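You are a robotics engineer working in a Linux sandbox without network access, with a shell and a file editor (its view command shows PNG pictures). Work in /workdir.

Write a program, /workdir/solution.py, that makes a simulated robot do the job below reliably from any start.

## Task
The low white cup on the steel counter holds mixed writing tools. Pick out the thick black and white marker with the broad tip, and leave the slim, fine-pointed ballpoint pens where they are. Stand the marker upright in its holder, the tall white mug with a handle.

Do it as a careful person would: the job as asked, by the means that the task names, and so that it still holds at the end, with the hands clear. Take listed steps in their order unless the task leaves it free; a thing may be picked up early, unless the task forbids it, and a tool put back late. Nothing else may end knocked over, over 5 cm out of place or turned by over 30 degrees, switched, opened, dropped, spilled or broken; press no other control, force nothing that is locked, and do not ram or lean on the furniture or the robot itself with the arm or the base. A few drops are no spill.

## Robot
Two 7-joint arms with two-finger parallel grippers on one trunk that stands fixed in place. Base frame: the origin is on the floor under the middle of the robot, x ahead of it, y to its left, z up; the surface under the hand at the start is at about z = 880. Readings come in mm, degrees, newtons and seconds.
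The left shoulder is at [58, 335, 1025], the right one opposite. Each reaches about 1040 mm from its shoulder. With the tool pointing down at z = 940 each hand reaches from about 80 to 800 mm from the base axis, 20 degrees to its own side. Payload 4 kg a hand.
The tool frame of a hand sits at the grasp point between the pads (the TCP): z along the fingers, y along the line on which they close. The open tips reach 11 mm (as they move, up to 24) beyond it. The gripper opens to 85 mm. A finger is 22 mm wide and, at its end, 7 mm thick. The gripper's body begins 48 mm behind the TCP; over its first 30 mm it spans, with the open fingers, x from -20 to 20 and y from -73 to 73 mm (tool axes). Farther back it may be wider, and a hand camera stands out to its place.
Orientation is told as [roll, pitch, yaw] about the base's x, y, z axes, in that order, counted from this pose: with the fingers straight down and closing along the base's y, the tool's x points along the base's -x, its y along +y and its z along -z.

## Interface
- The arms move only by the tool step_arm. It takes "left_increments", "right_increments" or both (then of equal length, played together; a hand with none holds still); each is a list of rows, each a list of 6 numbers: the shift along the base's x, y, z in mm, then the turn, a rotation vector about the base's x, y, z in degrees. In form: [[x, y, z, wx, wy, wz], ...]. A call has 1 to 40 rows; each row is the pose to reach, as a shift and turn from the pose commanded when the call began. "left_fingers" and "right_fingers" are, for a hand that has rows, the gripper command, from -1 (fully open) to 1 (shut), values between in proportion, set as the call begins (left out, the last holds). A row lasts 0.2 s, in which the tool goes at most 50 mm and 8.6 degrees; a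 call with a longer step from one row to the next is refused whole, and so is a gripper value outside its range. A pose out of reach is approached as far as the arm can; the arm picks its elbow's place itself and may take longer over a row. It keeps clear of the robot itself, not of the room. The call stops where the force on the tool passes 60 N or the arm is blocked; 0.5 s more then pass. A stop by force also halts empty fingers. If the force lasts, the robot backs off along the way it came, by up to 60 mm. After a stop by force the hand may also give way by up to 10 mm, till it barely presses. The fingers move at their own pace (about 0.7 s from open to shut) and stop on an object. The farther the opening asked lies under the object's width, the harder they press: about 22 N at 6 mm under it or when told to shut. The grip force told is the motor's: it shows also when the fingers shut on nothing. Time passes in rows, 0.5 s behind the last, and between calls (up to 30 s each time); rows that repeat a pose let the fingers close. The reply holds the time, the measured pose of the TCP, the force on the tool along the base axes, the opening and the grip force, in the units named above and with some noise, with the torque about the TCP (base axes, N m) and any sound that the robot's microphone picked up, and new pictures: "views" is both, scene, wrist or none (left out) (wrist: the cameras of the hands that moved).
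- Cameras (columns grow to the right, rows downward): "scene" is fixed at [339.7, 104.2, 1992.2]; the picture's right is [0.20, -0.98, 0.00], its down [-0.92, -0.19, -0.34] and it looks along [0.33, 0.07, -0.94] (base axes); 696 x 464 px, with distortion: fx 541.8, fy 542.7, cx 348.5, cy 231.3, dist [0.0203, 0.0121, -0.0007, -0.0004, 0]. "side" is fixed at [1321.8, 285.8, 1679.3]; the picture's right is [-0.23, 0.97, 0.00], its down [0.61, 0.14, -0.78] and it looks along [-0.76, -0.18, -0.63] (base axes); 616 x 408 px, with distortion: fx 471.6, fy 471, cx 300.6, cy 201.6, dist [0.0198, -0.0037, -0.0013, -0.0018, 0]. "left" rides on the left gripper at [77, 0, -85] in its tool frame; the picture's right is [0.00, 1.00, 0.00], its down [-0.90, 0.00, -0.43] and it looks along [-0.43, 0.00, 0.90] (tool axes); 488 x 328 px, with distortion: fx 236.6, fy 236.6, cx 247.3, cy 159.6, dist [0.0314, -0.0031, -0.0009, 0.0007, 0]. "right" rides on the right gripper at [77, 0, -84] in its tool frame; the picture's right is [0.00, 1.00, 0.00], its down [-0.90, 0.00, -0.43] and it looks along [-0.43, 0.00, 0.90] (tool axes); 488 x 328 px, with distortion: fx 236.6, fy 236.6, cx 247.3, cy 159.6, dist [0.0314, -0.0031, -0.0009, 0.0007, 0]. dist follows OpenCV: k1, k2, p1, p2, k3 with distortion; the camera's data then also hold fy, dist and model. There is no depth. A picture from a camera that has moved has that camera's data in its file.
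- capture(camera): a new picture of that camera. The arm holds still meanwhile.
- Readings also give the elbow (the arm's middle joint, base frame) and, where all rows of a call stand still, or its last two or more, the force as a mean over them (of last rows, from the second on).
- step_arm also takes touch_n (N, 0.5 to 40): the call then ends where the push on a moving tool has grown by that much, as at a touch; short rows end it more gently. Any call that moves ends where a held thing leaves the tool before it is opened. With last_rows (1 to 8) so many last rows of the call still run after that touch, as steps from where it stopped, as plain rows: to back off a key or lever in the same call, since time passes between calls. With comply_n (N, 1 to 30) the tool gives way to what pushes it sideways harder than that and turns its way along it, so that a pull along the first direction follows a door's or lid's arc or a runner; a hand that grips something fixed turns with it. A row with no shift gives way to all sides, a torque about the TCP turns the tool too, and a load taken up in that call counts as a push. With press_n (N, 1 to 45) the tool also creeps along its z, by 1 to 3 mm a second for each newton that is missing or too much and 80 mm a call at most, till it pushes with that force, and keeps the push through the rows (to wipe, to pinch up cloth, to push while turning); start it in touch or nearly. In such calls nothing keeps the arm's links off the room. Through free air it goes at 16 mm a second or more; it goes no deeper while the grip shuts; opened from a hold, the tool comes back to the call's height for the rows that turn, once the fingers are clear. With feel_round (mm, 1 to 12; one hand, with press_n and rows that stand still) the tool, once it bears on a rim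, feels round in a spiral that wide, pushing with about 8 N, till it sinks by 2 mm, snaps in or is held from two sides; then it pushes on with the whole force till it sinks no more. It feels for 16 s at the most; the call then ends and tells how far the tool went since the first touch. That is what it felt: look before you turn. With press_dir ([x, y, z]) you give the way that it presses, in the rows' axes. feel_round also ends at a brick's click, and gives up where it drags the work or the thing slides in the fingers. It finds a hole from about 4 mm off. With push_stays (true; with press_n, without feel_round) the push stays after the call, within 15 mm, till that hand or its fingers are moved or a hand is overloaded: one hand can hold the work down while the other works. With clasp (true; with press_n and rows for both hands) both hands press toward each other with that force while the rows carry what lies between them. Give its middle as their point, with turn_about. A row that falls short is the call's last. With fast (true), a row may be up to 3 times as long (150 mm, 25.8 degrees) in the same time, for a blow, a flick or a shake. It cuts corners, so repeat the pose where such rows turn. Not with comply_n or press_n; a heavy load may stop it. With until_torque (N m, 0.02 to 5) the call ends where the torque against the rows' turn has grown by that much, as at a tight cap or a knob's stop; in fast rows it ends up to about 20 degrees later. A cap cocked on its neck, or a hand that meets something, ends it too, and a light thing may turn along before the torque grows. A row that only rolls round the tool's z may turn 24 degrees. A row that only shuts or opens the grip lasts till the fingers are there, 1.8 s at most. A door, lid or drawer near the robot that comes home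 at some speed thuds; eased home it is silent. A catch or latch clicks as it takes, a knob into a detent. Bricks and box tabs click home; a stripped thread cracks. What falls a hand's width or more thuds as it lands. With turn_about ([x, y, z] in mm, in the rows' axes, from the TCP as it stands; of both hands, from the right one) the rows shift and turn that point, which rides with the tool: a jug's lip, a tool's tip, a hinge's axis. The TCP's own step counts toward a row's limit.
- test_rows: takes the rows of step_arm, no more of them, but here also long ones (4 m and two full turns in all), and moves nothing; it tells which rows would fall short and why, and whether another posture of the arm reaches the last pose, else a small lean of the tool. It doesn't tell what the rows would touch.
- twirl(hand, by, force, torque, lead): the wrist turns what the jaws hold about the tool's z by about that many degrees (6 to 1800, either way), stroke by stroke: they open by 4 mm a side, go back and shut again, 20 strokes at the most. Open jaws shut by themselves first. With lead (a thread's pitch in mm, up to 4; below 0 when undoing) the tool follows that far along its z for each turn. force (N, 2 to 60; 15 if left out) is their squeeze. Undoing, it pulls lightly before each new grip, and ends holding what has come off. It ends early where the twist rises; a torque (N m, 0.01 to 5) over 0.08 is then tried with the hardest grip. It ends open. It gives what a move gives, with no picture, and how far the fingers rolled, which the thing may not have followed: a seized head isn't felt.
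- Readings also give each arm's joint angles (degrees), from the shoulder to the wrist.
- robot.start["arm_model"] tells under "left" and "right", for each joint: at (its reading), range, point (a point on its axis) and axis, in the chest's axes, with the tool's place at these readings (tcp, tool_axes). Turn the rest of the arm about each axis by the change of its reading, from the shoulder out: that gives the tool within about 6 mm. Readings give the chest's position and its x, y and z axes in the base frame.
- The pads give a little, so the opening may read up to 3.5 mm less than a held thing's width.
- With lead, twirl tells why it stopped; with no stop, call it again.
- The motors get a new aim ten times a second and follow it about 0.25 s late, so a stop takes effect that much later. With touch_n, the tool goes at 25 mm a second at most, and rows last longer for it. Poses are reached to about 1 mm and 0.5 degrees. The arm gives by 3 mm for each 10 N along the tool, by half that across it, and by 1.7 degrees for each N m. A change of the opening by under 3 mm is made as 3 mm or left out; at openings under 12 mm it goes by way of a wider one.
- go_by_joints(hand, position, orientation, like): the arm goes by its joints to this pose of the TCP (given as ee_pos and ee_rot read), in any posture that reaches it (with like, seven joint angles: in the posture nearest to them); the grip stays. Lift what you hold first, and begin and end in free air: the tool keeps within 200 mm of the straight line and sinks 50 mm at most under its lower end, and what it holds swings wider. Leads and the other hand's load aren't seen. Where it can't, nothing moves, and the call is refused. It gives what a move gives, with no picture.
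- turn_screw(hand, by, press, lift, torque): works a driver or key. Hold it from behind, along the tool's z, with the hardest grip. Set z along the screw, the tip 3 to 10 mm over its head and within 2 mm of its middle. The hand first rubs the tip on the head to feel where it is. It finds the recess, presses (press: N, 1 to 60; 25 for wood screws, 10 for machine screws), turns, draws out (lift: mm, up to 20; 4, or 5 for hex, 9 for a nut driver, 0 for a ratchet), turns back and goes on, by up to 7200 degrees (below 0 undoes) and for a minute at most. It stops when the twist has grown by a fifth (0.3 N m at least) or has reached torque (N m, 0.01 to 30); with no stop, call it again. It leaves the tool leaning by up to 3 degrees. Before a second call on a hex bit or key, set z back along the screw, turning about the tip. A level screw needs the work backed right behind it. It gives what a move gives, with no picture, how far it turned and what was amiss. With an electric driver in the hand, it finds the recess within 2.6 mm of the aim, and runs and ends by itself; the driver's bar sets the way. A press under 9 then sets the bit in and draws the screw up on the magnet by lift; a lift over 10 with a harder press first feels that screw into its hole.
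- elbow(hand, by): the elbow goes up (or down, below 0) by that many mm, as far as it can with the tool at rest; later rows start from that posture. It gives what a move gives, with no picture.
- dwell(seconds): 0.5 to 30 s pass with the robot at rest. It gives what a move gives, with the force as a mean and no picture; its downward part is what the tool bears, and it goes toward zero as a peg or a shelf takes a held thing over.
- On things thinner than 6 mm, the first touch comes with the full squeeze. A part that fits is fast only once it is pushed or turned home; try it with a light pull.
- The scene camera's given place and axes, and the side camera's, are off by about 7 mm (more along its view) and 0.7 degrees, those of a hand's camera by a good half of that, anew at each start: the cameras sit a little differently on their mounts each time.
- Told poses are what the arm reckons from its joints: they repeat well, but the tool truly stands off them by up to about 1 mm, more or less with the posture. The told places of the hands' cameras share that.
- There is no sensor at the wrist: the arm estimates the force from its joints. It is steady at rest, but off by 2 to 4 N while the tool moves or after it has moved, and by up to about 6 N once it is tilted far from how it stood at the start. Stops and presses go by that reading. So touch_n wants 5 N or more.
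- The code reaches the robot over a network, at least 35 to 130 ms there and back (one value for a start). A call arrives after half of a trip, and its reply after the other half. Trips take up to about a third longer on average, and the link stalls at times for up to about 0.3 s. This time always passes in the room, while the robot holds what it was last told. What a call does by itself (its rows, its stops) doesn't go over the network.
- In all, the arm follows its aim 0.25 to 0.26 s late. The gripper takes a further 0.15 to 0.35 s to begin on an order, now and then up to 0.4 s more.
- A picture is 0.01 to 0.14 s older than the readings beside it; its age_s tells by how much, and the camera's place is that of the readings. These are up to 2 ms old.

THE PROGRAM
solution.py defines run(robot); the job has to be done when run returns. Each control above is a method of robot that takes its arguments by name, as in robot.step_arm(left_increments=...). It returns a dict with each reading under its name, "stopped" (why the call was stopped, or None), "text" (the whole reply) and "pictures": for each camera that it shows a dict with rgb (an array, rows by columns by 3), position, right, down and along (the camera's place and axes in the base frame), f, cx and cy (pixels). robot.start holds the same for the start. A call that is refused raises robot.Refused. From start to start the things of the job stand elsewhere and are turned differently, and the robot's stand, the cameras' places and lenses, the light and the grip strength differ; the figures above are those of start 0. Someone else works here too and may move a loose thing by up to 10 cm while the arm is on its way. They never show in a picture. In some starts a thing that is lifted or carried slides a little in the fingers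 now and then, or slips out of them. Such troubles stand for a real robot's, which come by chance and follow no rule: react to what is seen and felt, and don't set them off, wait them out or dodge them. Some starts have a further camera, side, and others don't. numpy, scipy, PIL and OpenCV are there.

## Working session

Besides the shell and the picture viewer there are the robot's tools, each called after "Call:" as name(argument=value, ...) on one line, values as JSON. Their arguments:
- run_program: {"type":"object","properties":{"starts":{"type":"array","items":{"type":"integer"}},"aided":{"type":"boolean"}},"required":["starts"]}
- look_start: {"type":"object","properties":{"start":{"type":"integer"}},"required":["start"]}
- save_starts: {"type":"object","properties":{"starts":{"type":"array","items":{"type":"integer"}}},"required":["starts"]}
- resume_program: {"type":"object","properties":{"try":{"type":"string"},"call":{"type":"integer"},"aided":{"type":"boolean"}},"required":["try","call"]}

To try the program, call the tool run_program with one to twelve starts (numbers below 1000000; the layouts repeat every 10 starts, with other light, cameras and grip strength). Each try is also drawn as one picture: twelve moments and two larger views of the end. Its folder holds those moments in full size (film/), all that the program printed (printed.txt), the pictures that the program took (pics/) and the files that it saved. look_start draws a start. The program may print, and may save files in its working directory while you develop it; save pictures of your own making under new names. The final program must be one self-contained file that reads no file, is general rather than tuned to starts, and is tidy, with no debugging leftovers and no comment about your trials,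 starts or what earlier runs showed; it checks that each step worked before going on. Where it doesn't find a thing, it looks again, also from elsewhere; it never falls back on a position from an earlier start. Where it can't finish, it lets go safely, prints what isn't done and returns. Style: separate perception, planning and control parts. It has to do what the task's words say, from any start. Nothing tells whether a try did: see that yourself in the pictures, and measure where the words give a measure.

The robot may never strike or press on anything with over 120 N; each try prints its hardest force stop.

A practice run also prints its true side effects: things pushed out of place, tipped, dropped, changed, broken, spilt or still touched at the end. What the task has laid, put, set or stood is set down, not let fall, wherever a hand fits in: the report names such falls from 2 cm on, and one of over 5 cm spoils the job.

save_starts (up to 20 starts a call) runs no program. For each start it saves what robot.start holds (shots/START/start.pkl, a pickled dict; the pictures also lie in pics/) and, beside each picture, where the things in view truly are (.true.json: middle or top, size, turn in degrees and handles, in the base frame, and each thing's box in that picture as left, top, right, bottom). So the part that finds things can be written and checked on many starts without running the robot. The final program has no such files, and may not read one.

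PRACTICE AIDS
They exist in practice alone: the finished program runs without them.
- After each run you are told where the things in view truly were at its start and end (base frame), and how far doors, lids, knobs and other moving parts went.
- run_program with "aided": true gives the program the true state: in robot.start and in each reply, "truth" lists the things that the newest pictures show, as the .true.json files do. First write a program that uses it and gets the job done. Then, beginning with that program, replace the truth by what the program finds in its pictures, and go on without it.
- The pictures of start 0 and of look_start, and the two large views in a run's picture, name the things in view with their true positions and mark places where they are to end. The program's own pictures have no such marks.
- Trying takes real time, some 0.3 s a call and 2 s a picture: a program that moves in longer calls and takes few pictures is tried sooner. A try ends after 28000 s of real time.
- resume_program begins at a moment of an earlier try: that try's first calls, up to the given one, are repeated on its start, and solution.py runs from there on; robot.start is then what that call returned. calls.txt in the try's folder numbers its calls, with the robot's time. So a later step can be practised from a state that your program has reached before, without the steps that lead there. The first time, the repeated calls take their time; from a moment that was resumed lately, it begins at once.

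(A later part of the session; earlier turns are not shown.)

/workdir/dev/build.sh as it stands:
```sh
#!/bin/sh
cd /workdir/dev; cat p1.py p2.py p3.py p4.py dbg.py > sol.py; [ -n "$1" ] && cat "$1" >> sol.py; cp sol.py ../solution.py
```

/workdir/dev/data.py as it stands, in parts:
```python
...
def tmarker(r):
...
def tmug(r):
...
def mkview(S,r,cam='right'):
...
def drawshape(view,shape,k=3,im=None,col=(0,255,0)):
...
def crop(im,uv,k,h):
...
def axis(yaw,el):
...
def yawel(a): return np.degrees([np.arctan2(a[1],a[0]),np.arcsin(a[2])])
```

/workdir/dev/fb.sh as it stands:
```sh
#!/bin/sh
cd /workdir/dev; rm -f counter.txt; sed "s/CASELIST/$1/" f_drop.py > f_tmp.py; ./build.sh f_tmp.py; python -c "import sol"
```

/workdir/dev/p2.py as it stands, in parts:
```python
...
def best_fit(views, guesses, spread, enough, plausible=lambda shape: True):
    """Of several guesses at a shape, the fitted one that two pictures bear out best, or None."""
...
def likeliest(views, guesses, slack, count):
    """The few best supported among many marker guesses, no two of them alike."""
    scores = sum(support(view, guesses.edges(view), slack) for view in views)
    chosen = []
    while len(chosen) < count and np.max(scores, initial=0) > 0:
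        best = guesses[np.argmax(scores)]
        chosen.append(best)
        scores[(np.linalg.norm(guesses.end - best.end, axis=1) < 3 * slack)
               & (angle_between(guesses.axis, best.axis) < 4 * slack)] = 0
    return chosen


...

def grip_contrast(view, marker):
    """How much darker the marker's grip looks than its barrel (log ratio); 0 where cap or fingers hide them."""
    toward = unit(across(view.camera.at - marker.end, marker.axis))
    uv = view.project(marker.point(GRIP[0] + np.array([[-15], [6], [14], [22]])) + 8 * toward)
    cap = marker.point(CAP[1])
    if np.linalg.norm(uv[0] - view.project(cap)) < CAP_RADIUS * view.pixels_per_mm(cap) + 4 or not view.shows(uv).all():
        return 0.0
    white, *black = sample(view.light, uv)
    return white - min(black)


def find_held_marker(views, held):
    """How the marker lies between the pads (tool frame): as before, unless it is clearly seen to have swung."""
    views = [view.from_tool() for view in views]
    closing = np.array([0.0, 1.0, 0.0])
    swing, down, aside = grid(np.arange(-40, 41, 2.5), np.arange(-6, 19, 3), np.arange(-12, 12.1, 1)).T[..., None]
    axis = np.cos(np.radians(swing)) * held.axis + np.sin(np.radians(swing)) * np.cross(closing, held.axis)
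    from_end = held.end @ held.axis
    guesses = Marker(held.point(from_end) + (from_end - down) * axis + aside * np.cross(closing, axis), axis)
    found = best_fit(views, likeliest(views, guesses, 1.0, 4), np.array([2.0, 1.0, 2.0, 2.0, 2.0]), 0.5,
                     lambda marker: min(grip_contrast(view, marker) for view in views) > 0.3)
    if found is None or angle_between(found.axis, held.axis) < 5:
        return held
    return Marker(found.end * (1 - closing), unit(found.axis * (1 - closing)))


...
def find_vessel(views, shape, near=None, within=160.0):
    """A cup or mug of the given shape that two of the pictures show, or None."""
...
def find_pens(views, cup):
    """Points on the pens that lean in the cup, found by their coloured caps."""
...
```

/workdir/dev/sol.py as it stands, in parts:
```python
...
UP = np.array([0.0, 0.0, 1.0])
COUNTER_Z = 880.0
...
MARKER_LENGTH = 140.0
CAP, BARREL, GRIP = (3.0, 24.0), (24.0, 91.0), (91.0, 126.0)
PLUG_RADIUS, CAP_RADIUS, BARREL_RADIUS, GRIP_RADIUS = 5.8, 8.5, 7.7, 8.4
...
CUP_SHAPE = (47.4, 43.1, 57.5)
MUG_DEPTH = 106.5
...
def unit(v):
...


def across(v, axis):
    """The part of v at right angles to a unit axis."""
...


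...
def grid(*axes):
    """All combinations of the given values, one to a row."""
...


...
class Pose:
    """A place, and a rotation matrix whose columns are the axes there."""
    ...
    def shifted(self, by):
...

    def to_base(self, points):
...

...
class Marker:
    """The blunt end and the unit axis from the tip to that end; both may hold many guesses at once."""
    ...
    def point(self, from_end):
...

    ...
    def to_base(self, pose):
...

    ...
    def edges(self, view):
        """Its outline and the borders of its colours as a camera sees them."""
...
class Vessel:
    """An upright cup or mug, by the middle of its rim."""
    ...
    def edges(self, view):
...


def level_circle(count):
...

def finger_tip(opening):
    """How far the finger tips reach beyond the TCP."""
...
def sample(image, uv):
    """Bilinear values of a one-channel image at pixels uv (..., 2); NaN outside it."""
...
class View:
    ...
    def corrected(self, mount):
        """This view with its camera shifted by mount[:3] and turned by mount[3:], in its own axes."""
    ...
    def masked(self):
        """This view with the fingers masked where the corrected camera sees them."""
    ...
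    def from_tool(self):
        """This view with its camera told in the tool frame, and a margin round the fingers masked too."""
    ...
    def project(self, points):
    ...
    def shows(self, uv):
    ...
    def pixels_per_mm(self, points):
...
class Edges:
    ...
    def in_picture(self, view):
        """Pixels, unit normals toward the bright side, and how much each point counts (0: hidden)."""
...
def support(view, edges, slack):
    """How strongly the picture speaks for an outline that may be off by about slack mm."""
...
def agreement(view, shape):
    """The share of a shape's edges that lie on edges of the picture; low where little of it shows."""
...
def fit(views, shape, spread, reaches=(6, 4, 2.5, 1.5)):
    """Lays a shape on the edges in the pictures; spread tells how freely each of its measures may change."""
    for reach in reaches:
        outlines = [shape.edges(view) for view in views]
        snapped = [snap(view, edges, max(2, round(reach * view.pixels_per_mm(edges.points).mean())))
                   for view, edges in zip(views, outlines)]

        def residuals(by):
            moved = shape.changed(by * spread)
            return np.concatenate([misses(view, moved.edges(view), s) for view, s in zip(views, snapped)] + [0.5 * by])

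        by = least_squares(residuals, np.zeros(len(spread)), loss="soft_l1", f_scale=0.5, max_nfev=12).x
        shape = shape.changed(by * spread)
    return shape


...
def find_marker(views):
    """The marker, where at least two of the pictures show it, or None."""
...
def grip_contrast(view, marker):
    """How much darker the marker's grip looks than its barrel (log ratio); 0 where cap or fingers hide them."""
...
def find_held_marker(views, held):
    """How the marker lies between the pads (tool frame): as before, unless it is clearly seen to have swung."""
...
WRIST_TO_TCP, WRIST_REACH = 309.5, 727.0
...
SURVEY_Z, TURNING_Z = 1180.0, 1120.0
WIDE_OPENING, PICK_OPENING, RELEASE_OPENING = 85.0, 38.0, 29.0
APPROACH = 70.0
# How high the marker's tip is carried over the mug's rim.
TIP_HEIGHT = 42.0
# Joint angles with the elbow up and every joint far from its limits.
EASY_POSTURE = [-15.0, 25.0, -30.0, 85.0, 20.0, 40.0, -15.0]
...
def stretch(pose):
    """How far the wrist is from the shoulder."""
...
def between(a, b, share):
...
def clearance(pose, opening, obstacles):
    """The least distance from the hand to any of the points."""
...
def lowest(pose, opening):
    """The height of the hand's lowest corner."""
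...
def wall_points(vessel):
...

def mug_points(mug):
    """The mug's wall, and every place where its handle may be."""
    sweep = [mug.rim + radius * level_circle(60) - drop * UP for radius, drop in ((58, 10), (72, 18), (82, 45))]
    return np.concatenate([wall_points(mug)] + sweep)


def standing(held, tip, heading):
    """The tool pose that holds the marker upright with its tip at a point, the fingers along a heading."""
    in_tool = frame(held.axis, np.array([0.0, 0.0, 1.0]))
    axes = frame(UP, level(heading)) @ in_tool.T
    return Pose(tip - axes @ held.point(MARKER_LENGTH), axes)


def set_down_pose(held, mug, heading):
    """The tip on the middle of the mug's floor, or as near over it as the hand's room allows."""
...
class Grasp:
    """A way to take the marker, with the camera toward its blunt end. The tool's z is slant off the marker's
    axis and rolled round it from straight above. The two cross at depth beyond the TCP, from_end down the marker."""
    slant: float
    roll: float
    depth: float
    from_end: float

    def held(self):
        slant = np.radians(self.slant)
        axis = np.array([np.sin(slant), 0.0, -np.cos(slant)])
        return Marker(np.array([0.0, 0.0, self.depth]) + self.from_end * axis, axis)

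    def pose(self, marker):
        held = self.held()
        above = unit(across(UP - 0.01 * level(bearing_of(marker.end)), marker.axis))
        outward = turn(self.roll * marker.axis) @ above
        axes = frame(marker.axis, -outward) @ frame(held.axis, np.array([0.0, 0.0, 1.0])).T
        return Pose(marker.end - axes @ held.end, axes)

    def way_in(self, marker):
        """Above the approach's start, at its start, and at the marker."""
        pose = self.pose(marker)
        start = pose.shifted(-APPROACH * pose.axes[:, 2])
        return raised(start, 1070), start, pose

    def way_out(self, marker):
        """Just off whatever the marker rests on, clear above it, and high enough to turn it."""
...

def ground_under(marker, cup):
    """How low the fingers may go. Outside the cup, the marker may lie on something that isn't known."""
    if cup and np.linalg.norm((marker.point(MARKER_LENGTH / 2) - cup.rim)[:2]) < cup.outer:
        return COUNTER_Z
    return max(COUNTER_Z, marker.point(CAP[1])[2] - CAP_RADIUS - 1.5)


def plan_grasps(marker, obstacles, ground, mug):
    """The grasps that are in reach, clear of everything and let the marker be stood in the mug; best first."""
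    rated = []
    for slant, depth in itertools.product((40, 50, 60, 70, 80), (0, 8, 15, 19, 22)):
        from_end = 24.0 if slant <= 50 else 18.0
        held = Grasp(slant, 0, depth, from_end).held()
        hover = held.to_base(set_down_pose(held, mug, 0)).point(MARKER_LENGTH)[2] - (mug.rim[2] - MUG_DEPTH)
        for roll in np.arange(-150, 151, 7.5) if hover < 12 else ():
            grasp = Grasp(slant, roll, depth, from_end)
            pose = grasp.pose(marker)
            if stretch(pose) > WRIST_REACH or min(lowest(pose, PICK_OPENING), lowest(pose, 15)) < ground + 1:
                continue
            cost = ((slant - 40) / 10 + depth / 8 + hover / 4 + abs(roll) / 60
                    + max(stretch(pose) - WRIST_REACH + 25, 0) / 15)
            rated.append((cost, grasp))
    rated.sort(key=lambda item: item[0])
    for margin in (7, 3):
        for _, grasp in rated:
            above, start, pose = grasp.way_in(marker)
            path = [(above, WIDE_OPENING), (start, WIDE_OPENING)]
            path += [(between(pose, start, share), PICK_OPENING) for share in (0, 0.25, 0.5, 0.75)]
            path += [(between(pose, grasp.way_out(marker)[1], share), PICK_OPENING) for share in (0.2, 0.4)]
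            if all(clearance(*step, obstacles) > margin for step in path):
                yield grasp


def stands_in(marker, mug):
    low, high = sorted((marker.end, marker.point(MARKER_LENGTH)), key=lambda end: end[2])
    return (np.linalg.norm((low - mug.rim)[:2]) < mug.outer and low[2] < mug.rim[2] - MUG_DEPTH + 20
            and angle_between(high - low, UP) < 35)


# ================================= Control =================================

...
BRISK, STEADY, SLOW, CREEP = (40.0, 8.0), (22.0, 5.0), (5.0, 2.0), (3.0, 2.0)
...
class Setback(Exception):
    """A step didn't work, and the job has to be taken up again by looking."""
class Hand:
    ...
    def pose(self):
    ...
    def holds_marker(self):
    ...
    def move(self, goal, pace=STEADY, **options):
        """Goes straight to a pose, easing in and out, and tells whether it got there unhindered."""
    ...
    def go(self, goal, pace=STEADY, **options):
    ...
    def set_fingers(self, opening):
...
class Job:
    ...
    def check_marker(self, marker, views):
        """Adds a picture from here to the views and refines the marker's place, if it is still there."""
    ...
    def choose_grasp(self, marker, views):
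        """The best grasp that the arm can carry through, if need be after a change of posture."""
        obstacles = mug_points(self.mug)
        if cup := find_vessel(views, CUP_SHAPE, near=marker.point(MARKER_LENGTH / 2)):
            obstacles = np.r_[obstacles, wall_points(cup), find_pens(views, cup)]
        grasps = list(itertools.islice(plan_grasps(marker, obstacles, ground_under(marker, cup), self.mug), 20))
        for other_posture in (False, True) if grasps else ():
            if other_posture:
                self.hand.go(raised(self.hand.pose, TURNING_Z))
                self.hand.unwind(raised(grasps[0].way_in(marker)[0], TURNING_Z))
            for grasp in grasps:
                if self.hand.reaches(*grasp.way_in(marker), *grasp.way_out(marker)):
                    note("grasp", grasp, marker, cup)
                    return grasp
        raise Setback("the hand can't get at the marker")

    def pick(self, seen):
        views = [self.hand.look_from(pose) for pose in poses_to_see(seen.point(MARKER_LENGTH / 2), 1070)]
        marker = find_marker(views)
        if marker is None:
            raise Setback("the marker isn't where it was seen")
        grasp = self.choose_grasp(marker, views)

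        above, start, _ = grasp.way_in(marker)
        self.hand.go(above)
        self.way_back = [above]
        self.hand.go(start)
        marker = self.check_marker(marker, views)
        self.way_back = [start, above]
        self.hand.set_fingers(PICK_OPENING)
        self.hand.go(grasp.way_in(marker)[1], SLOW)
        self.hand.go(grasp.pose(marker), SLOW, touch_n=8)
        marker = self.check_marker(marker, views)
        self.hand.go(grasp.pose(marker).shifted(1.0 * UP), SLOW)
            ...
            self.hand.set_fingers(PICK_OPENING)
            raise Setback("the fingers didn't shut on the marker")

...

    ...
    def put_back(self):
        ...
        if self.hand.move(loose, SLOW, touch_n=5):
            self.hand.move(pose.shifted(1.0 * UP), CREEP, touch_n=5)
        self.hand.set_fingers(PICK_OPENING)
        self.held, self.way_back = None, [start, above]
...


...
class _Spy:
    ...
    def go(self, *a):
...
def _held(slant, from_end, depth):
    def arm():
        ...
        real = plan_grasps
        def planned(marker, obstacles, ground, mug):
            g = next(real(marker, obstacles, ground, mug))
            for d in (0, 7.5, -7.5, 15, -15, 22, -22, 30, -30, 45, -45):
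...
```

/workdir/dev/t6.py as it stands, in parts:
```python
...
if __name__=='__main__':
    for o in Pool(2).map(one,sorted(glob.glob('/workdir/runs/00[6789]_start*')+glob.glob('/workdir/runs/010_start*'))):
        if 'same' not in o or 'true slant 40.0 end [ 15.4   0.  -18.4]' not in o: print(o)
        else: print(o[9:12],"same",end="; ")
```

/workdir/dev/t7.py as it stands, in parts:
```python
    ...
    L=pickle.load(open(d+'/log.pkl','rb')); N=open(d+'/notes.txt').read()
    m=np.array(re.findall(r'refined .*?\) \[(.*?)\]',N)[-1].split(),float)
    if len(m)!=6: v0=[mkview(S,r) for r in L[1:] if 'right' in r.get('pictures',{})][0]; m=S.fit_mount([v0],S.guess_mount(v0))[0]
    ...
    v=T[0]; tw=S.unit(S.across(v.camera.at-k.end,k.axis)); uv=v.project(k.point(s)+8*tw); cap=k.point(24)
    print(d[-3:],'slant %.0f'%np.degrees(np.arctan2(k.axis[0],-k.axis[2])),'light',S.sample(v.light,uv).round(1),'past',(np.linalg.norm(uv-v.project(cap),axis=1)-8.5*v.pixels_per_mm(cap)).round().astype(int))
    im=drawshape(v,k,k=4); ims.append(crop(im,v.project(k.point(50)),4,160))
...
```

Call:
run_program(starts=[310,311,312], aided=true)

```text
start 310: the program ran to its end; ended at 257 s after 213 calls; force stops 0; side effects: none; picture: runs/011_start310/film.png
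truly, at the start (base frame, mm): board marker middle [797.0, 84.0, 938.0], turned -103.0 degrees; tissue box middle [395.0, 655.0, 924.0], turned -87.0 degrees; tissue box middle [385.0, 518.0, 924.0], turned -86.0 degrees; order book cover middle [555.0, 515.0, 889.0], turned to -0.0 degrees (shut 0.0, open 170.0); order book middle [555.0, 515.0, 884.0], turned -85.0 degrees; ballpoint pen middle [515.0, 403.0, 885.0], turned 2.0 degrees; payment notice middle [320.0, 795.0, 929.0], turned -88.0 degrees; steel basin middle [700.0, 720.0, 910.0], turned -90.0 degrees; rice cooker lid catch middle [634.0, 898.0, 1110.0], slid to -0.0 (shut 0.0, open 2.0); dish cloth middle [489.0, -350.0, 898.0], its own corners [[386.0, -305.0, 881.0], [458.0, -349.0, 881.0], [529.0, -341.0, 881.0], [501.0, -260.0, 881.0]], 27% lying open; rice cooker lever middle [637.0, 890.0, 990.0], slid to -0.0 (shut 0.0, open 18.0); rice cooker power switch middle [637.0, 892.0, 919.0], turned to -0.0 degrees (shut 0.0, open 50.0); calculator seven key middle [596.0, -93.0, 899.0], slid to -0.0 (shut 0.0, open 2.0); mobile phone middle [635.0, 290.0, 886.0], turned 18.0 degrees; calculator eight key middle [601.0, -69.0, 899.0], slid to -0.0 (shut 0.0, open 2.0); calculator four key middle [619.0, -98.0, 899.0], slid to -0.0 (shut 0.0, open 2.0)
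truly, at the end (base frame, mm): board marker middle [571.0, -328.0, 889.0], turned -127.0 degrees; dish cloth middle [489.0, -352.0, 896.0], its own corners [[385.0, -304.0, 881.0], [457.0, -350.0, 881.0], [529.0, -346.0, 881.0], [511.0, -257.0, 881.0]], 27% lying open; tissue box middle [395.0, 655.0, 924.0], turned -87.0 degrees; tissue box middle [385.0, 518.0, 924.0], turned -86.0 degrees; mug middle [647.0, -341.0, 936.0], turned 88.0 degrees; order book cover middle [555.0, 515.0, 889.0], turned to -0.0 degrees (shut 0.0, open 170.0); order book middle [555.0, 515.0, 884.0], turned -85.0 degrees; dish cloth middle [403.0, -528.0, 897.0], its own corners [[413.0, -427.0, 891.0], [433.0, -544.0, 881.0], [363.0, -639.0, 881.0], [343.0, -427.0, 881.0]], 34% lying open; ballpoint pen middle [515.0, 403.0, 885.0], turned 2.0 degrees; payment notice middle [320.0, 795.0, 929.0], turned -88.0 degrees; steel basin middle [700.0, 720.0, 910.0], turned -90.0 degrees; rice cooker lid catch middle [634.0, 898.0, 1110.0], slid to -0.0 (shut 0.0, open 2.0); rice cooker lever middle [637.0, 890.0, 990.0], slid to -0.0 (shut 0.0, open 18.0); calculator seven key middle [596.0, -93.0, 899.0], slid to -0.0 (shut 0.0, open 2.0); calculator four key middle [619.0, -98.0, 899.0], slid to -0.0 (shut 0.0, open 2.0); calculator one key middle [642.0, -103.0, 899.0], slid to -0.0 (shut 0.0, open 2.0)
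truly, parts that move: order book cover turns from 0 (shut) to 170 (open) degrees: -0 at the start, -0 to -0 on the way, -0 at the end; rice cooker lid catch slides from 0 (shut) to 2 (open) mm: -0 at the start, -0 to -0 on the way, -0 at the end; rice cooker lever slides from 0 (shut) to 18 (open) mm: -0 at the start, -0 to -0 on the way, -0 at the end; rice cooker power switch turns from 0 (shut) to 50 (open) degrees: -0 at the start, -0 to -0 on the way, -0 at the end; calculator seven key slides from 0 (shut) to 2 (open) mm: -0 at the start, -0 to -0 on the way, -0 at the end; calculator eight key slides from 0 (shut) to 2 (open) mm: -0 at the start, -0 to -0 on the way, -0 at the end; calculator four key slides from 0 (shut) to 2 (open) mm: -0 at the start, -0 to -0 on the way, -0 at the end; calculator one key slides from 0 (shut) to 2 (open) mm: -0 at the start, -0 to -0 on the way, -0 at the end
FAULT _drop(0.75)
Setback: the marker slipped out of the fingers.
Setback: the hand can't get at the marker.
Setback: the hand can't get at the marker.
Setback: the hand can't get at the marker.
Setback: the hand can't get at the marker.
Not done: the marker isn't seen standing in the mug (the tries are used up).

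start 311: the program ran to its end; ended at 173 s after 129 calls; force stops 0; side effects: none; picture: runs/011_start311/film.png
truly, at the start (base frame, mm): board marker middle [797.0, 184.0, 938.0], turned -103.0 degrees; mug top [700.0, -205.0, 886.0], turned 179.0 degrees; tissue box middle [385.0, 618.0, 924.0], turned -86.0 degrees; dish cloth middle [489.0, -250.0, 898.0], its own corners [[386.0, -205.0, 881.0], [458.0, -249.0, 881.0], [529.0, -241.0, 881.0], [501.0, -160.0, 881.0]], 27% lying open; tissue box middle [395.0, 755.0, 924.0], turned -87.0 degrees; calculator seven key middle [596.0, 7.0, 899.0], slid to -0.0 (shut 0.0, open 2.0); ballpoint pen middle [515.0, 503.0, 885.0], turned 2.0 degrees; calculator eight key middle [601.0, 31.0, 899.0], slid to -0.0 (shut 0.0, open 2.0); calculator four key middle [619.0, 2.0, 899.0], slid to -0.0 (shut 0.0, open 2.0); order book cover middle [555.0, 615.0, 889.0], turned to -0.0 degrees (shut 0.0, open 170.0); order book middle [555.0, 615.0, 884.0], turned -85.0 degrees; calculator nine key middle [606.0, 54.0, 899.0], slid to -0.0 (shut 0.0, open 2.0); calculator five key middle [624.0, 26.0, 899.0], slid to -0.0 (shut 0.0, open 2.0); dish cloth middle [403.0, -428.0, 897.0], its own corners [[413.0, -327.0, 891.0], [433.0, -444.0, 881.0], [363.0, -539.0, 881.0], [343.0, -327.0, 881.0]], 34% lying open; calculator one key middle [642.0, -3.0, 899.0], slid to -0.0 (shut 0.0, open 2.0); calculator middle [615.0, 40.0, 890.0], turned 78.0 degrees
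truly, at the end (base frame, mm): board marker middle [806.0, -47.0, 889.0], turned -76.0 degrees; mug top [700.0, -205.0, 886.0], turned 179.0 degrees; mug middle [681.0, -205.0, 936.0], turned 179.0 degrees; calculator clear key middle [665.0, -8.0, 899.0], slid to -0.0 (shut 0.0, open 2.0); calculator one key middle [642.0, -3.0, 899.0], slid to -0.0 (shut 0.0, open 2.0); calculator zero key middle [670.0, 16.0, 899.0], slid to -0.0 (shut 0.0, open 2.0); calculator two key middle [647.0, 21.0, 899.0], slid to -0.0 (shut 0.0, open 2.0); calculator four key middle [619.0, 2.0, 899.0], slid to -0.0 (shut 0.0, open 2.0); calculator divide key middle [675.0, 39.0, 899.0], slid to -0.0 (shut 0.0, open 2.0); calculator five key middle [624.0, 26.0, 899.0], slid to -0.0 (shut 0.0, open 2.0); calculator three key middle [652.0, 44.0, 899.0], slid to -0.0 (shut 0.0, open 2.0); calculator seven key middle [596.0, 7.0, 899.0], slid to -0.0 (shut 0.0, open 2.0); calculator equals key middle [680.0, 63.0, 899.0], slid to -0.0 (shut 0.0, open 2.0); calculator six key middle [629.0, 49.0, 899.0], slid to -0.0 (shut 0.0, open 2.0); calculator eight key middle [601.0, 31.0, 899.0], slid to -0.0 (shut 0.0, open 2.0); calculator plus key middle [657.0, 68.0, 899.0], slid to -0.0 (shut 0.0, open 2.0)
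truly, parts that move: calculator seven key slides from 0 (shut) to 2 (open) mm: -0 at the start, -0 to -0 on the way, -0 at the end; calculator eight key slides from 0 (shut) to 2 (open) mm: -0 at the start, -0 to -0 on the way, -0 at the end; calculator four key slides from 0 (shut) to 2 (open) mm: -0 at the start, -0 to -0 on the way, -0 at the end; order book cover turns from 0 (shut) to 170 (open) degrees: -0 at the start, -0 to -0 on the way, -0 at the end; calculator nine key slides from 0 (shut) to 2 (open) mm: -0 at the start, -0 to -0 on the way, -0 at the end; calculator five key slides from 0 (shut) to 2 (open) mm: -0 at the start, -0 to -0 on the way, -0 at the end; calculator one key slides from 0 (shut) to 2 (open) mm: -0 at the start, -0 to -0 on the way, -0 at the end; calculator clear key slides from 0 (shut) to 2 (open) mm: -0 at the start, -0 to -0 on the way, -0 at the end
FAULT _drop(0.2)
Setback: the marker slipped out of the fingers.
Setback: the hand can't get at the marker.
Setback: the hand can't get at the marker.
Setback: the hand can't get at the marker.
Setback: the hand can't get at the marker.
Not done: the marker isn't seen standing in the mug (the tries are used up).

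start 312: the program ran to its end; ended at 173 s after 100 calls; force stops 0; side effects: none; picture: runs/011_start312/film.png
truly, at the start (base frame, mm): board marker middle [797.0, 134.0, 938.0], turned -103.0 degrees; mug top [704.0, -212.0, 886.0], turned -144.0 degrees; dish cloth middle [489.0, -300.0, 898.0], its own corners [[386.0, -255.0, 881.0], [458.0, -299.0, 881.0], [529.0, -291.0, 881.0], [501.0, -210.0, 881.0]], 27% lying open; ballpoint pen middle [579.0, 239.0, 885.0], turned -32.0 degrees; calculator times key middle [611.0, 28.0, 899.0], slid to -0.0 (shut 0.0, open 2.0); calculator nine key middle [606.0, 4.0, 899.0], slid to -0.0 (shut 0.0, open 2.0); calculator eight key middle [601.0, -19.0, 899.0], slid to -0.0 (shut 0.0, open 2.0); calculator minus key middle [634.0, 23.0, 899.0], slid to -0.0 (shut 0.0, open 2.0); calculator seven key middle [596.0, -43.0, 899.0], slid to -0.0 (shut 0.0, open 2.0); calculator middle [615.0, -10.0, 890.0], turned 78.0 degrees; calculator six key middle [629.0, -1.0, 899.0], slid to -0.0 (shut 0.0, open 2.0); calculator five key middle [624.0, -24.0, 899.0], slid to -0.0 (shut 0.0, open 2.0); calculator four key middle [619.0, -48.0, 899.0], slid to -0.0 (shut 0.0, open 2.0); calculator plus key middle [657.0, 18.0, 899.0], slid to -0.0 (shut 0.0, open 2.0); calculator three key middle [652.0, -6.0, 899.0], slid to -0.0 (shut 0.0, open 2.0); dish cloth middle [403.0, -478.0, 897.0], its own corners [[413.0, -377.0, 891.0], [433.0, -494.0, 881.0], [363.0, -589.0, 881.0], [343.0, -377.0, 881.0]], 34% lying open
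truly, at the end (base frame, mm): board marker middle [800.0, 137.0, 939.0], turned -101.0 degrees; mug top [712.0, -213.0, 886.0], turned -143.0 degrees; ballpoint pen middle [776.0, 172.0, 932.0], turned 175.0 degrees; ballpoint pen middle [831.0, 168.0, 932.0], turned 35.0 degrees; calculator equals key middle [680.0, 13.0, 899.0], slid to -0.0 (shut 0.0, open 2.0); press cup middle [801.0, 162.0, 909.0], turned -90.0 degrees; calculator plus key middle [657.0, 18.0, 899.0], slid to -0.0 (shut 0.0, open 2.0); calculator divide key middle [675.0, -11.0, 899.0], slid to -0.0 (shut 0.0, open 2.0); calculator minus key middle [634.0, 23.0, 899.0], slid to -0.0 (shut 0.0, open 2.0); calculator three key middle [652.0, -6.0, 899.0], slid to -0.0 (shut 0.0, open 2.0); calculator times key middle [611.0, 28.0, 899.0], slid to -0.0 (shut 0.0, open 2.0); calculator six key middle [629.0, -1.0, 899.0], slid to -0.0 (shut 0.0, open 2.0); calculator zero key middle [670.0, -34.0, 899.0], slid to -0.0 (shut 0.0, open 2.0); calculator two key middle [647.0, -29.0, 899.0], slid to -0.0 (shut 0.0, open 2.0); calculator nine key middle [606.0, 4.0, 899.0], slid to -0.0 (shut 0.0, open 2.0); calculator five key middle [624.0, -24.0, 899.0], slid to -0.0 (shut 0.0, open 2.0)
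truly, parts that move: calculator times key slides from 0 (shut) to 2 (open) mm: -0 at the start, -0 to -0 on the way, -0 at the end; calculator nine key slides from 0 (shut) to 2 (open) mm: -0 at the start, -0 to -0 on the way, -0 at the end; calculator eight key slides from 0 (shut) to 2 (open) mm: -0 at the start, -0 to -0 on the way, -0 at the end; calculator minus key slides from 0 (shut) to 2 (open) mm: -0 at the start, -0 to -0 on the way, -0 at the end; calculator seven key slides from 0 (shut) to 2 (open) mm: -0 at the start, -0 to -0 on the way, -0 at the end; calculator six key slides from 0 (shut) to 2 (open) mm: -0 at the start, -0 to -0 on the way, -0 at the end; calculator five key slides from 0 (shut) to 2 (open) mm: -0 at the start, -0 to -0 on the way, -0 at the end; calculator four key slides from 0 (shut) to 2 (open) mm: -0 at the start, -0 to -0 on the way, -0 at the end
FAULT _held(65,24,0)
Setback: the right hand didn't get to its place (stopped in row 16 (right hand): the force on the tool changed by as much as was asked; the commanded pose now lies on the row's line, as far along as the tool got).
Setback: the right hand didn't get to its place (stopped in row 17 (right hand): the force on the tool changed by as much as was asked; the commanded pose now lies on the row's line, as far along as the tool got).
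Setback: the right hand didn't get to its place (stopped in row 17 (right hand): the force on the tool changed by as much as was asked; the commanded pose now lies on the row's line, as far along as the tool got).
Setback: the right hand didn't get to its place (stopped in row 17 (right hand): the force on the tool changed by as much as was asked; the commanded pose now lies on the row's line, as far along as the tool got).
Setback: the right hand didn't get to its place (stopped in row 16 (right hand): the force on the tool changed by as much as was asked; the commanded pose now lies on the row's line, as far along as the tool got).
Not done: the marker isn't seen standing in the mug (the tries are used up).
```

```bash
cd /workdir/dev && for s in 310 311; do echo == $s; grep -v test_rows ../runs/011_start$s/notes.txt | cut -c1-150 | sed -n '4,7p'; grep test_rows ../runs/011_start$s/notes.txt | cut -c40-200 | sed -n '1,2p;21,23p'; done; echo == 312; cut -c1-150 ../runs/011_start312/notes.txt | sed -n '4,12p'; python - <<'E'
from data import *
L=pickle.load(open('/workdir/runs/011_start312/log.pkl','rb'))
for i in range(26,36):
    r=L[i]; t=tmarker(r); print(i,r['right_ee_pos'],r['right_ee_rot'],r['right_wrist_force'],np.round(r['right_joint angles']),t and (t['centre'],t['tilt']),tmug(r),bool(r['stopped']))
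E
```

```text
== 310
[27] DROP
[37] end None None
[63] end None None
[89] end None None
 row 1 (row 1: joint 1 at its end (1 is at the shoulder); short by 64.0 mm and 0.0 degrees; another posture of the arm reaches the last pose)
 row 1 (row 1: joint 1 at its end (1 is at the shoulder); short by 174.0 mm and 0.0 degrees; another posture of the arm reaches the last pose)
== 311
[29] DROP
[39] end None None
[53] end None None
[67] end None None
== 312
[20] refined Marker([799.1 133.9 939. ], yaw -103.9 el 27.4) [ 2.16  0.29  5.25 -0.22  0.39 -0.08] [0.88 0.96 0.77 0.8 ]
[30] held [ 15.43   0.   -18.39] [ 0.64  0.   -0.77]
[30] mug Vessel([ 704.1 -211.6  992.7])
[38] held [ 15.43   0.   -18.39] [ 0.64  0.   -0.77]
[38] mug Vessel([ 704.7 -211.5  992.5])
[46] held [ 15.43   0.   -18.39] [ 0.64  0.   -0.77]
[46] mug Vessel([ 706.3 -211.6  992.6])
[54] held [ 15.43   0.   -18.39] [ 0.64  0.   -0.77]
[54] mug Vessel([ 708.7 -211.9  992.4])
26 [752.6, 52.0, 1120.2] [-39.9, 8.9, 93.7] [-1.9, 1.0, -0.5] [  44.   52.   21.   25.   10.   73. -119.] ([763.0, 92.0, 1099.0], 40) [ 704. -212.  886.] False
27 [565.6, -202.7, 1151.2] [-0.1, 39.7, -169.5] [-1.4, 0.5, -0.4] [20.  2.  5. 98.  5. 40. -8.] ([546.0, -206.0, 1109.0], 64) [ 704. -212.  886.] False
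28 [565.4, -202.9, 1151.2] [-0.1, 39.7, -169.5] [-1.6, 0.4, -0.4] [20.  2.  5. 98.  5. 40. -8.] ([546.0, -206.0, 1109.0], 64) [ 704. -212.  886.] False
29 [629.7, -241.6, 1150.7] [0.3, 40.1, -168.8] [-2.2, 0.8, 0.2] [13.  9.  7. 91. -5. 40.  7.] ([610.0, -245.0, 1108.0], 64) [ 704. -212.  886.] False
30 [629.4, -241.5, 1151.1] [0.3, 40.1, -168.8] [-2.0, 0.8, 0.2] [13.  9.  7. 91. -5. 40.  7.] ([610.0, -245.0, 1108.0], 64) [ 704. -212.  886.] False
31 [703.6, -211.5, 1150.8] [-0.2, 40.3, -169.6] [-1.6, -0.5, -0.6] [15. 20.  7. 77. -5. 44.  4.] ([684.0, -215.0, 1108.0], 64) [ 704. -212.  886.] False
32 [702.3, -212.1, 1088.0] [-0.2, 39.8, -169.4] [-1.1, -0.1, -0.6] [14. 21.  6. 85. -6. 34.  5.] ([682.0, -215.0, 1046.0], 63) [ 705. -212.  886.] True
33 [704.0, -211.0, 1151.1] [0.1, 40.2, -169.2] [-2.0, 0.1, -0.2] [15. 20.  6. 76. -4. 44.  4.] ([684.0, -214.0, 1109.0], 63) [ 705. -212.  886.] False
34 [704.1, -210.9, 1150.9] [0.1, 40.2, -169.2] [-2.2, 0.2, 0.0] [15. 20.  6. 76. -4. 44.  4.] ([684.0, -214.0, 1109.0], 63) [ 705. -212.  886.] False
35 [564.8, -202.8, 1151.3] [0.1, 40.2, -169.2] [-1.0, 0.4, -0.1] [22.  2.  6. 99.  5. 40. -8.] ([545.0, -206.0, 1109.0], 63) [ 705. -212.  886.] False
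```

```bash
cd /workdir/dev && ./build.sh && cat > t8.py <<'E'
from data import *
import sol as S, re
def mount(d): return np.array(re.findall(r'refined .*?\) \[(.*?)\]',open(d+'/notes.txt').read())[1].split(),float)
d='/workdir/runs/011_start312'; L=pickle.load(open(d+'/log.pkl','rb')); m=mount(d)
V=[mkview(S,L[i]).corrected(m).masked().from_tool() for i in (28,30)]
h=S.Grasp(40,0,0,24).held(); true=S.Grasp(65,0,0,24).held()
bf=S.best_fit
def spy(views,guesses,spread,enough,pl):
    for g in guesses:
        k=S.fit(views,g,spread); print('slant %.0f'%np.degrees(np.arctan2(k.axis[0],-k.axis[2])),k.end.round(1),[round(S.agreement(v,k),2) for v in views],[round(float(S.grip_contrast(v,k)),2) for v in views],[round(k.edges(v).in_picture(v)[2].sum()) for v in views],round(sum(S.support(v,k.edges(v),1.) for v in views)))
S.best_fit=spy; S.find_held_marker([mkview(S,L[i]).corrected(m).masked() for i in (28,30)],h); S.best_fit=bf
ims=[crop(drawshape(v,true,k=3),v.project(true.point(50)),3,170) for v in V]
for s,e in (('310',37),('311',39)):
    d='/workdir/runs/011_start'+s; L=pickle.load(open(d+'/log.pkl','rb')); m=mount(d)
    ends=[i for i,r in enumerate(L) if r.get('tag')=='end']
    V=[mkview(S,r).corrected(m).masked() for r in L[ends[0]:ends[1]] if 'right' in r.get('pictures',{})][-3:-1]
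    k=S.find_marker(V); print(s,k.point(70),yawel(k.axis),tmarker(L[-1]), S.ground_under(k,None))
    ims.append(crop(drawshape(V[0],k,k=2),V[0].project(k.point(70)),2,170))
    mug=S.Vessel(np.array([700,-205,992.5]),42,37.7)
for sl in (40,50,60,70,80):
    for de in (15,19,22):
        g=S.Grasp(sl,0,de,24 if sl<=50 else 18); hh=g.held(); p=g.pose(k)
        print(sl,de,'hover %.0f'%(hh.to_base(S.set_down_pose(hh,mug,0)).point(140)[2]-886),'low %.1f %.1f'%(S.lowest(p,38)-880,S.lowest(p,15)-880),'stretch %.0f'%S.stretch(p),end=' | ')
    print()
cv2.imwrite('o.png',np.hstack(ims))
E
python t8.py
```

```text
slant 49 [18.4 -1.3 -4.5] [np.float64(0.38), np.float64(0.38)] [-0.06, -0.08] [46, 48] 1
slant 43 [21.2 -0.9 -8.2] [np.float64(0.36), np.float64(0.4)] [0.0, 0.0] [25, 27] -1
slant 49 [ 32.2  -2.  -25.9] [np.float64(0.5), np.float64(0.47)] [-0.05, -0.03] [39, 41] 4
slant 66 [21.  -1.2 -6.5] [np.float64(0.84), np.float64(0.84)] [1.0, 0.79] [51, 51] 31
310 [ 569.54 -326.42  889.78] [-128.01    5.72] {'name': 'board marker', 'centre': [571.0, -328.0, 889.0], 'size': [140.0, 18.0, 16.0], 'yaw': -127.0, 'tilt': 158, 'foot_top_z': [876.0, 902.0]} 884.3678345423536
311 [807.62 -47.01 885.01] [-76.57   0.06] {'name': 'board marker', 'centre': [806.0, -47.0, 889.0], 'size': [140.0, 18.0, 16.0], 'yaw': -76.0, 'tilt': 54, 'foot_top_z': [877.0, 901.0]} 880.0
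40 15 hover 0 low -17.4 -17.4 stretch 819 | 40 19 hover 0 low -14.8 -14.8 stretch 820 | 40 22 hover 0 low -12.9 -12.9 stretch 820 | 
50 15 hover 0 low -7.8 -8.9 stretch 815 | 50 19 hover 0 low -4.8 -5.9 stretch 815 | 50 22 hover 0 low -2.5 -3.6 stretch 816 | 
60 15 hover 0 low -7.0 -8.2 stretch 813 | 60 19 hover 0 low -3.5 -4.8 stretch 814 | 60 22 hover 0 low -0.9 -2.2 stretch 814 | 
70 15 hover 0 low -5.8 -7.1 stretch 812 | 70 19 hover 0 low -2.0 -3.4 stretch 813 | 70 22 hover 0 low 0.8 -0.6 stretch 813 | 
80 15 hover 2 low -4.3 -5.7 stretch 813 | 80 19 hover 2 low -0.3 -1.7 stretch 814 | 80 22 hover 1 low 2.6 1.2 stretch 814 | 
```

View /workdir/dev/o.png

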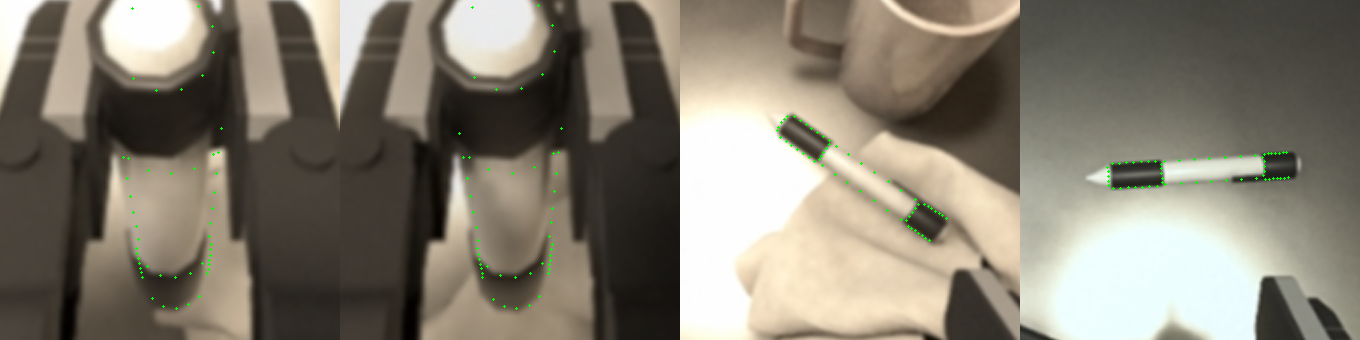

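```bash
cd /workdir/dev && python - <<'E'
s=open('p2.py').read()
a=s.index('    swing, down, aside = grid(np.arange(-40'); b=s.index('    if found is None or angle_between')
s=s[:a]+'''    changes = grid(np.arange(-40, 41, 2.5), np.arange(-6, 19, 4), np.arange(-12, 12.1, 1.5), (-1.2, 0, 1.2))
    swing, down, aside, off_middle = changes.T[..., None]
    axis = np.cos(np.radians(swing)) * held.axis + np.sin(np.radians(swing)) * np.cross(closing, held.axis)
    from_end = held.end @ held.axis
    ends = held.point(from_end) + (from_end - down) * axis + aside * np.cross(closing, axis) + off_middle * closing
    guesses = Marker(ends, axis)

    def grip_shows(marker):
        return np.minimum(*(grip_contrast(view, marker) for view in views)) > 0.3

    found = best_fit(views, likeliest(views, guesses[grip_shows(guesses)], 1.0, 5), np.full(5, 2.0), 0.5, grip_shows)
'''+s[b:]
a=s.index('def grip_contrast'); b=s.index('def find_held_marker')
s=s[:a]+'''def grip_contrast(view, marker):
    """How much darker the marker's grip looks than its barrel (log ratio); 0 where cap or fingers hide them."""
    toward = unit(across(view.camera.at - marker.end, marker.axis))
    uv = np.array([view.project(marker.point(GRIP[0] + s) + 8 * toward) for s in (-15, 6, 14, 22)])
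    cap = marker.point(CAP[1])
    past_cap = np.linalg.norm(uv[0] - view.project(cap), axis=-1) > CAP_RADIUS * view.pixels_per_mm(cap) + 4
    light = sample(view.light, uv)
    return np.where(past_cap & view.shows(uv).all(0), light[0] - light[1:].min(0), 0)


'''+s[b:]
s=s.replace('''    """The few best supported among many marker guesses, no two of them alike."""
''','''    """The few best supported among many marker guesses, no two of them alike."""
    if not len(guesses.end):
        return []
''')
open('p2.py','w').write(s)

s=open('p3.py').read()
s=s.replace("WIDE_OPENING, PICK_OPENING, RELEASE_OPENING = 85.0, 38.0, 29.0","WIDE_OPENING, PICK_OPENING, NARROW_OPENING, RELEASE_OPENING = 85.0, 38.0, 27.0, 29.0")
s=s.replace('''    depth: float
    from_end: float

    def held(self):
        slant = np.radians(self.slant)
        axis = np.array([np.sin(slant), 0.0, -np.cos(slant)])
        return Marker(np.array([0.0, 0.0, self.depth]) + self.from_end * axis, axis)
''','''    depth: float
    from_end: float
    opening: float = PICK_OPENING

    def held(self):
        slant = np.radians(self.slant)
        axis = np.array([np.sin(slant), 0.0, -np.cos(slant)])
        return Marker(np.array([0.0, 0.0, self.depth]) + self.from_end * axis, axis)

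    def overlap(self):
        """How far the pads' leading corner reaches past the marker's axis."""
        slant = np.radians(self.slant)
        return (finger_tip(2 * CAP_RADIUS) - self.depth) * np.sin(slant) + 11 * np.cos(slant)
''')
s=s.replace('''        return Pose(marker.end - axes @ held.end, axes)
''','''        return Pose(marker.end - axes @ held.end + LIFT * UP, axes)
''')
s=s.replace("APPROACH = 70.0\n","APPROACH = 70.0\n# The fingers shut a little high, so that they lift the marker rather than press it on what lies under it.\nLIFT = 1.0\n")
a=s.index('def mug_points'); b=s.index('def standing')
s=s[:a]+'''def handle_points(mug):
    """Every place where the mug's handle may be."""
    return np.concatenate([mug.rim + radius * level_circle(60) - drop * UP
                           for radius, drop in ((58, 10), (72, 18), (82, 45))])


'''+s[b:]
a=s.index('def ground_under'); b=s.index('def stands_in')
s=s[:a]+'''def ground_under(marker, cup):
    """How low the fingers may go. Outside the cup, the marker may lie on something that isn't known."""
    if cup and np.linalg.norm((marker.point(MARKER_LENGTH / 2) - cup.rim)[:2]) < cup.outer:
        return COUNTER_Z
    return marker.point(CAP[1])[2] - CAP_RADIUS


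def ranked_grasps(marker, ground, mug):
    """The grasps that are in reach, stay above the ground and let the marker be stood in the mug; best first."""
    rated = []
    for slant, roll, opening in itertools.product((40, 50, 60, 70, 80), np.arange(-90, 91, 7.5),
                                                  (PICK_OPENING, NARROW_OPENING)):
        grasp = Grasp(slant, roll, 0.0, 24.0 if slant <= 50 else 18.0, opening)
        pose = grasp.pose(marker)
        too_low = ground + 0.5 - min(lowest(pose, opening), lowest(pose, 2 * CAP_RADIUS))
        grasp.depth = max(too_low, 0) / max(-pose.axes[2, 2], 0.01)
        spare_reach = WRIST_REACH - stretch(grasp.pose(marker))
        if grasp.overlap() < 3 or spare_reach < 0:
            continue
        held = grasp.held()
        hover = held.to_base(set_down_pose(held, mug, 0)).point(MARKER_LENGTH)[2] - (mug.rim[2] - MUG_DEPTH)
        cost = ((slant - 40) / 10 + abs(roll) / 60 + (PICK_OPENING - opening) / 5 + max(8 - grasp.overlap(), 0)
                + hover / 4 + max(25 - spare_reach, 0) / 15)
        if hover < 12:
            rated.append((cost, grasp))
    return [grasp for _, grasp in sorted(rated, key=lambda item: item[0])]


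def room_for(grasp, marker, obstacles):
    """The hand's least distance from the obstacles on its way in and out."""
    above, start, pose = grasp.way_in(marker)
    path = [(above, WIDE_OPENING), (start, WIDE_OPENING)]
    path += [(between(pose, start, share), grasp.opening) for share in (0, 0.25, 0.5, 0.75)]
    path += [(between(pose, grasp.way_out(marker)[1], share), grasp.opening) for share in (0.2, 0.4)]
    return min(clearance(*step, obstacles) for step in path)


def plan_grasps(marker, mug, cup, pens):
    """The grasps that keep clear of the mug, the cup and the pens: first with ample room, then with less."""
    known = np.concatenate([wall_points(mug)] + ([wall_points(cup), pens] if cup else []))
    grasps = ranked_grasps(marker, ground_under(marker, cup), mug)
    with_handle = np.r_[known, handle_points(mug)]
    for obstacles, margin in ((with_handle, 7), (with_handle, 3), (known, 3)):
        yield from (grasp for grasp in grasps if room_for(grasp, marker, obstacles) > margin)


'''+s[b:]
open('p3.py','w').write(s)

s=open('p4.py').read()
a=s.index('        obstacles = mug_points(self.mug)'); b=s.index('        for other_posture')
s=s[:a]+'''        cup = find_vessel(views, CUP_SHAPE, near=marker.point(MARKER_LENGTH / 2))
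        grasps = list(itertools.islice(plan_grasps(marker, self.mug, cup, cup and find_pens(views, cup)), 20))
'''+s[b:]
a=s.index('        self.hand.set_fingers(PICK_OPENING)\n        self.hand.go(grasp.way_in'); b=s.index('            raise Setback("the fingers didn')
s=s[:a]+'''        self.hand.set_fingers(grasp.opening)
        _, start, pose = grasp.way_in(marker)
        self.hand.go(start, SLOW)
        self.hand.go(between(start, pose, 0.93), SLOW, touch_n=8)
        marker = self.check_marker(marker, views)
        self.hand.move(grasp.pose(marker), CREEP, touch_n=6)
        if self.hand.opening > NARROW_OPENING + 3:
            self.hand.set_fingers(NARROW_OPENING)
        self.hand.set_fingers(0)
        if not self.hand.holds_marker():
            self.hand.set_fingers(grasp.opening)
'''+s[b:]
s=s.replace('''            self.hand.move(pose.shifted(1.0 * UP), CREEP, touch_n=5)
        self.hand.set_fingers(PICK_OPENING)''','''            self.hand.move(pose, CREEP, touch_n=5)
        self.hand.set_fingers(grasp.opening)''')
open('p4.py','w').write(s)
s=open('f_drop.py').read()
s=s.replace('''        def planned(marker, obstacles, ground, mug):
            g = next(real(marker, obstacles, ground, mug))''','''        def planned(marker, mug, cup, pens):
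            g = next(real(marker, mug, cup, pens)); obstacles = np.r_[wall_points(cup), pens]''')
open('f_drop.py','w').write(s)
E
./build.sh; sed -i "s#+glob.glob('/workdir/runs/010_start\*')#+glob.glob('/workdir/runs/010_start*')+['/workdir/runs/011_start312']#; s/FAULT (\\\\d+) (\\\\d+) (\\\\d+)/FAULT \\\\D*(\\\\d+).(\\\\d+).(\\\\d+)/; s/print(o)$/print();print(o[:130],end='')/; s/: print();print(o\[:130\],end='')/: print('\\\\n'+o[:130],end=' ')/" t6.py; OMP_NUM_THREADS=1 python t6.py; echo; cat > t9.py <<'E'
from data import *
import sol as S, time
mug=S.Vessel(np.array([646,-359,992.5]),42,37.7)
def M(c,yaw,el): a=axis(yaw,el); return S.Marker(np.array(c)+70*a,a)
for k in (M([569.5,-326.4,889.8],-128,5.7),M([807.6,-47,885],-76.6,0)):
    t=time.time(); G=list(S.itertools.islice(S.plan_grasps(k,mug,None,None),20)); print(len(G),[(g.slant,float(g.roll),round(g.depth),g.opening,round(g.overlap())) for g in G[:4]],round(time.time()-t,1))
for x in (500,600,700,750,800,850):
    print(x,[ ''.join('#' if S.ranked_grasps(M([x,y,888.5],yaw,0),880,mug) else '.' for yaw in range(0,360,45)) for y in (-300,-100,100)])
E
python t9.py
```

```text
/workdir/runs/006_start100 - 
/workdir/runs/006_start101 - 102 same; 103 same; 104 same; 105 same; 106 same; 107 same; 108 same; 109 same; 100 same; 200 same; 201 same; 202 same; 203 same; 204 same; 205 same; 206 same; 207 same; 208 same; 209 same; 
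009_start300 true slant 20.0 end [  8.2   0.  -22.6] -> slant 22.1 end [  9.9  -0.  -21.1] tip err [-3. -0. -0.] agr 0.43 sup 6/-5 
010_start301 true slant 62.0 end [ 21.2   0.  -11.3] -> slant 63.8 end [23.2 -0.  -8.5] tip err [ 0. -0. -1.] agr 0.40 sup 9/-13 c 
010_start302 true slant 52.0 end [ 18.9   0.  -14.8] -> slant 52.3 end [ 28.1  -0.  -22.3] tip err [ 9. -0. -8.] agr 0.43 sup 8/-1 
010_start303 true slant 40.0 end [15.4  0.  -9.4] -> same tip err [ 0.  0. -9.] agr 0.15 sup -11/-11 c [0.0, 0.0] 
010_start304 true slant 28.0 end [ 11.3   0.  -21.2] -> slant 30.2 end [ 13.   -0.  -20.4] tip err [-3. -0. -2.] agr 0.57 sup 20/- 
010_start305 true slant 55.0 end [11.5  0.  -0. ] -> slant 55.9 end [14.4 -0.  -1.7] tip err [ 2.  0. -3.] agr 0.51 sup 8/-12 c [0 
010_start306 true slant 40.0 end [ 7.7  0.  -9.2] -> same tip err [ 8.  0. -9.] agr 0.25 sup -16/-16 c [0.0, 0.0] 
010_start307 true slant 75.0 end [19.3  0.  -5.2] -> slant 76.2 end [18.3 -0.  -2.3] tip err [-2. -0.  0.] agr 0.20 sup -6/-14 c [ 
011_start312 true slant 65.0 end [ 21.8   0.  -10.1] -> slant 66.4 end [21.  -0.  -6.5] tip err [-2. -0.  1.] agr 0.38 sup 6/-20 c 
20 [(40, 0.0, 22, 38.0, 9), (40, -7.5, 25, 38.0, 8), (40, 0.0, 22, 27.0, 9), (40, -7.5, 25, 27.0, 8)] 0.2
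0 [] 0.1
500 ['########', '########', '#.######']
600 ['########', '########', '...#####']
700 ['.#######', '..######', '...####.']
750 ['..#####.', '..#####.', '....###.']
800 ['..#####.', '...####.', '....###.']
850 ['...###..', '...###..', '....##..']
```

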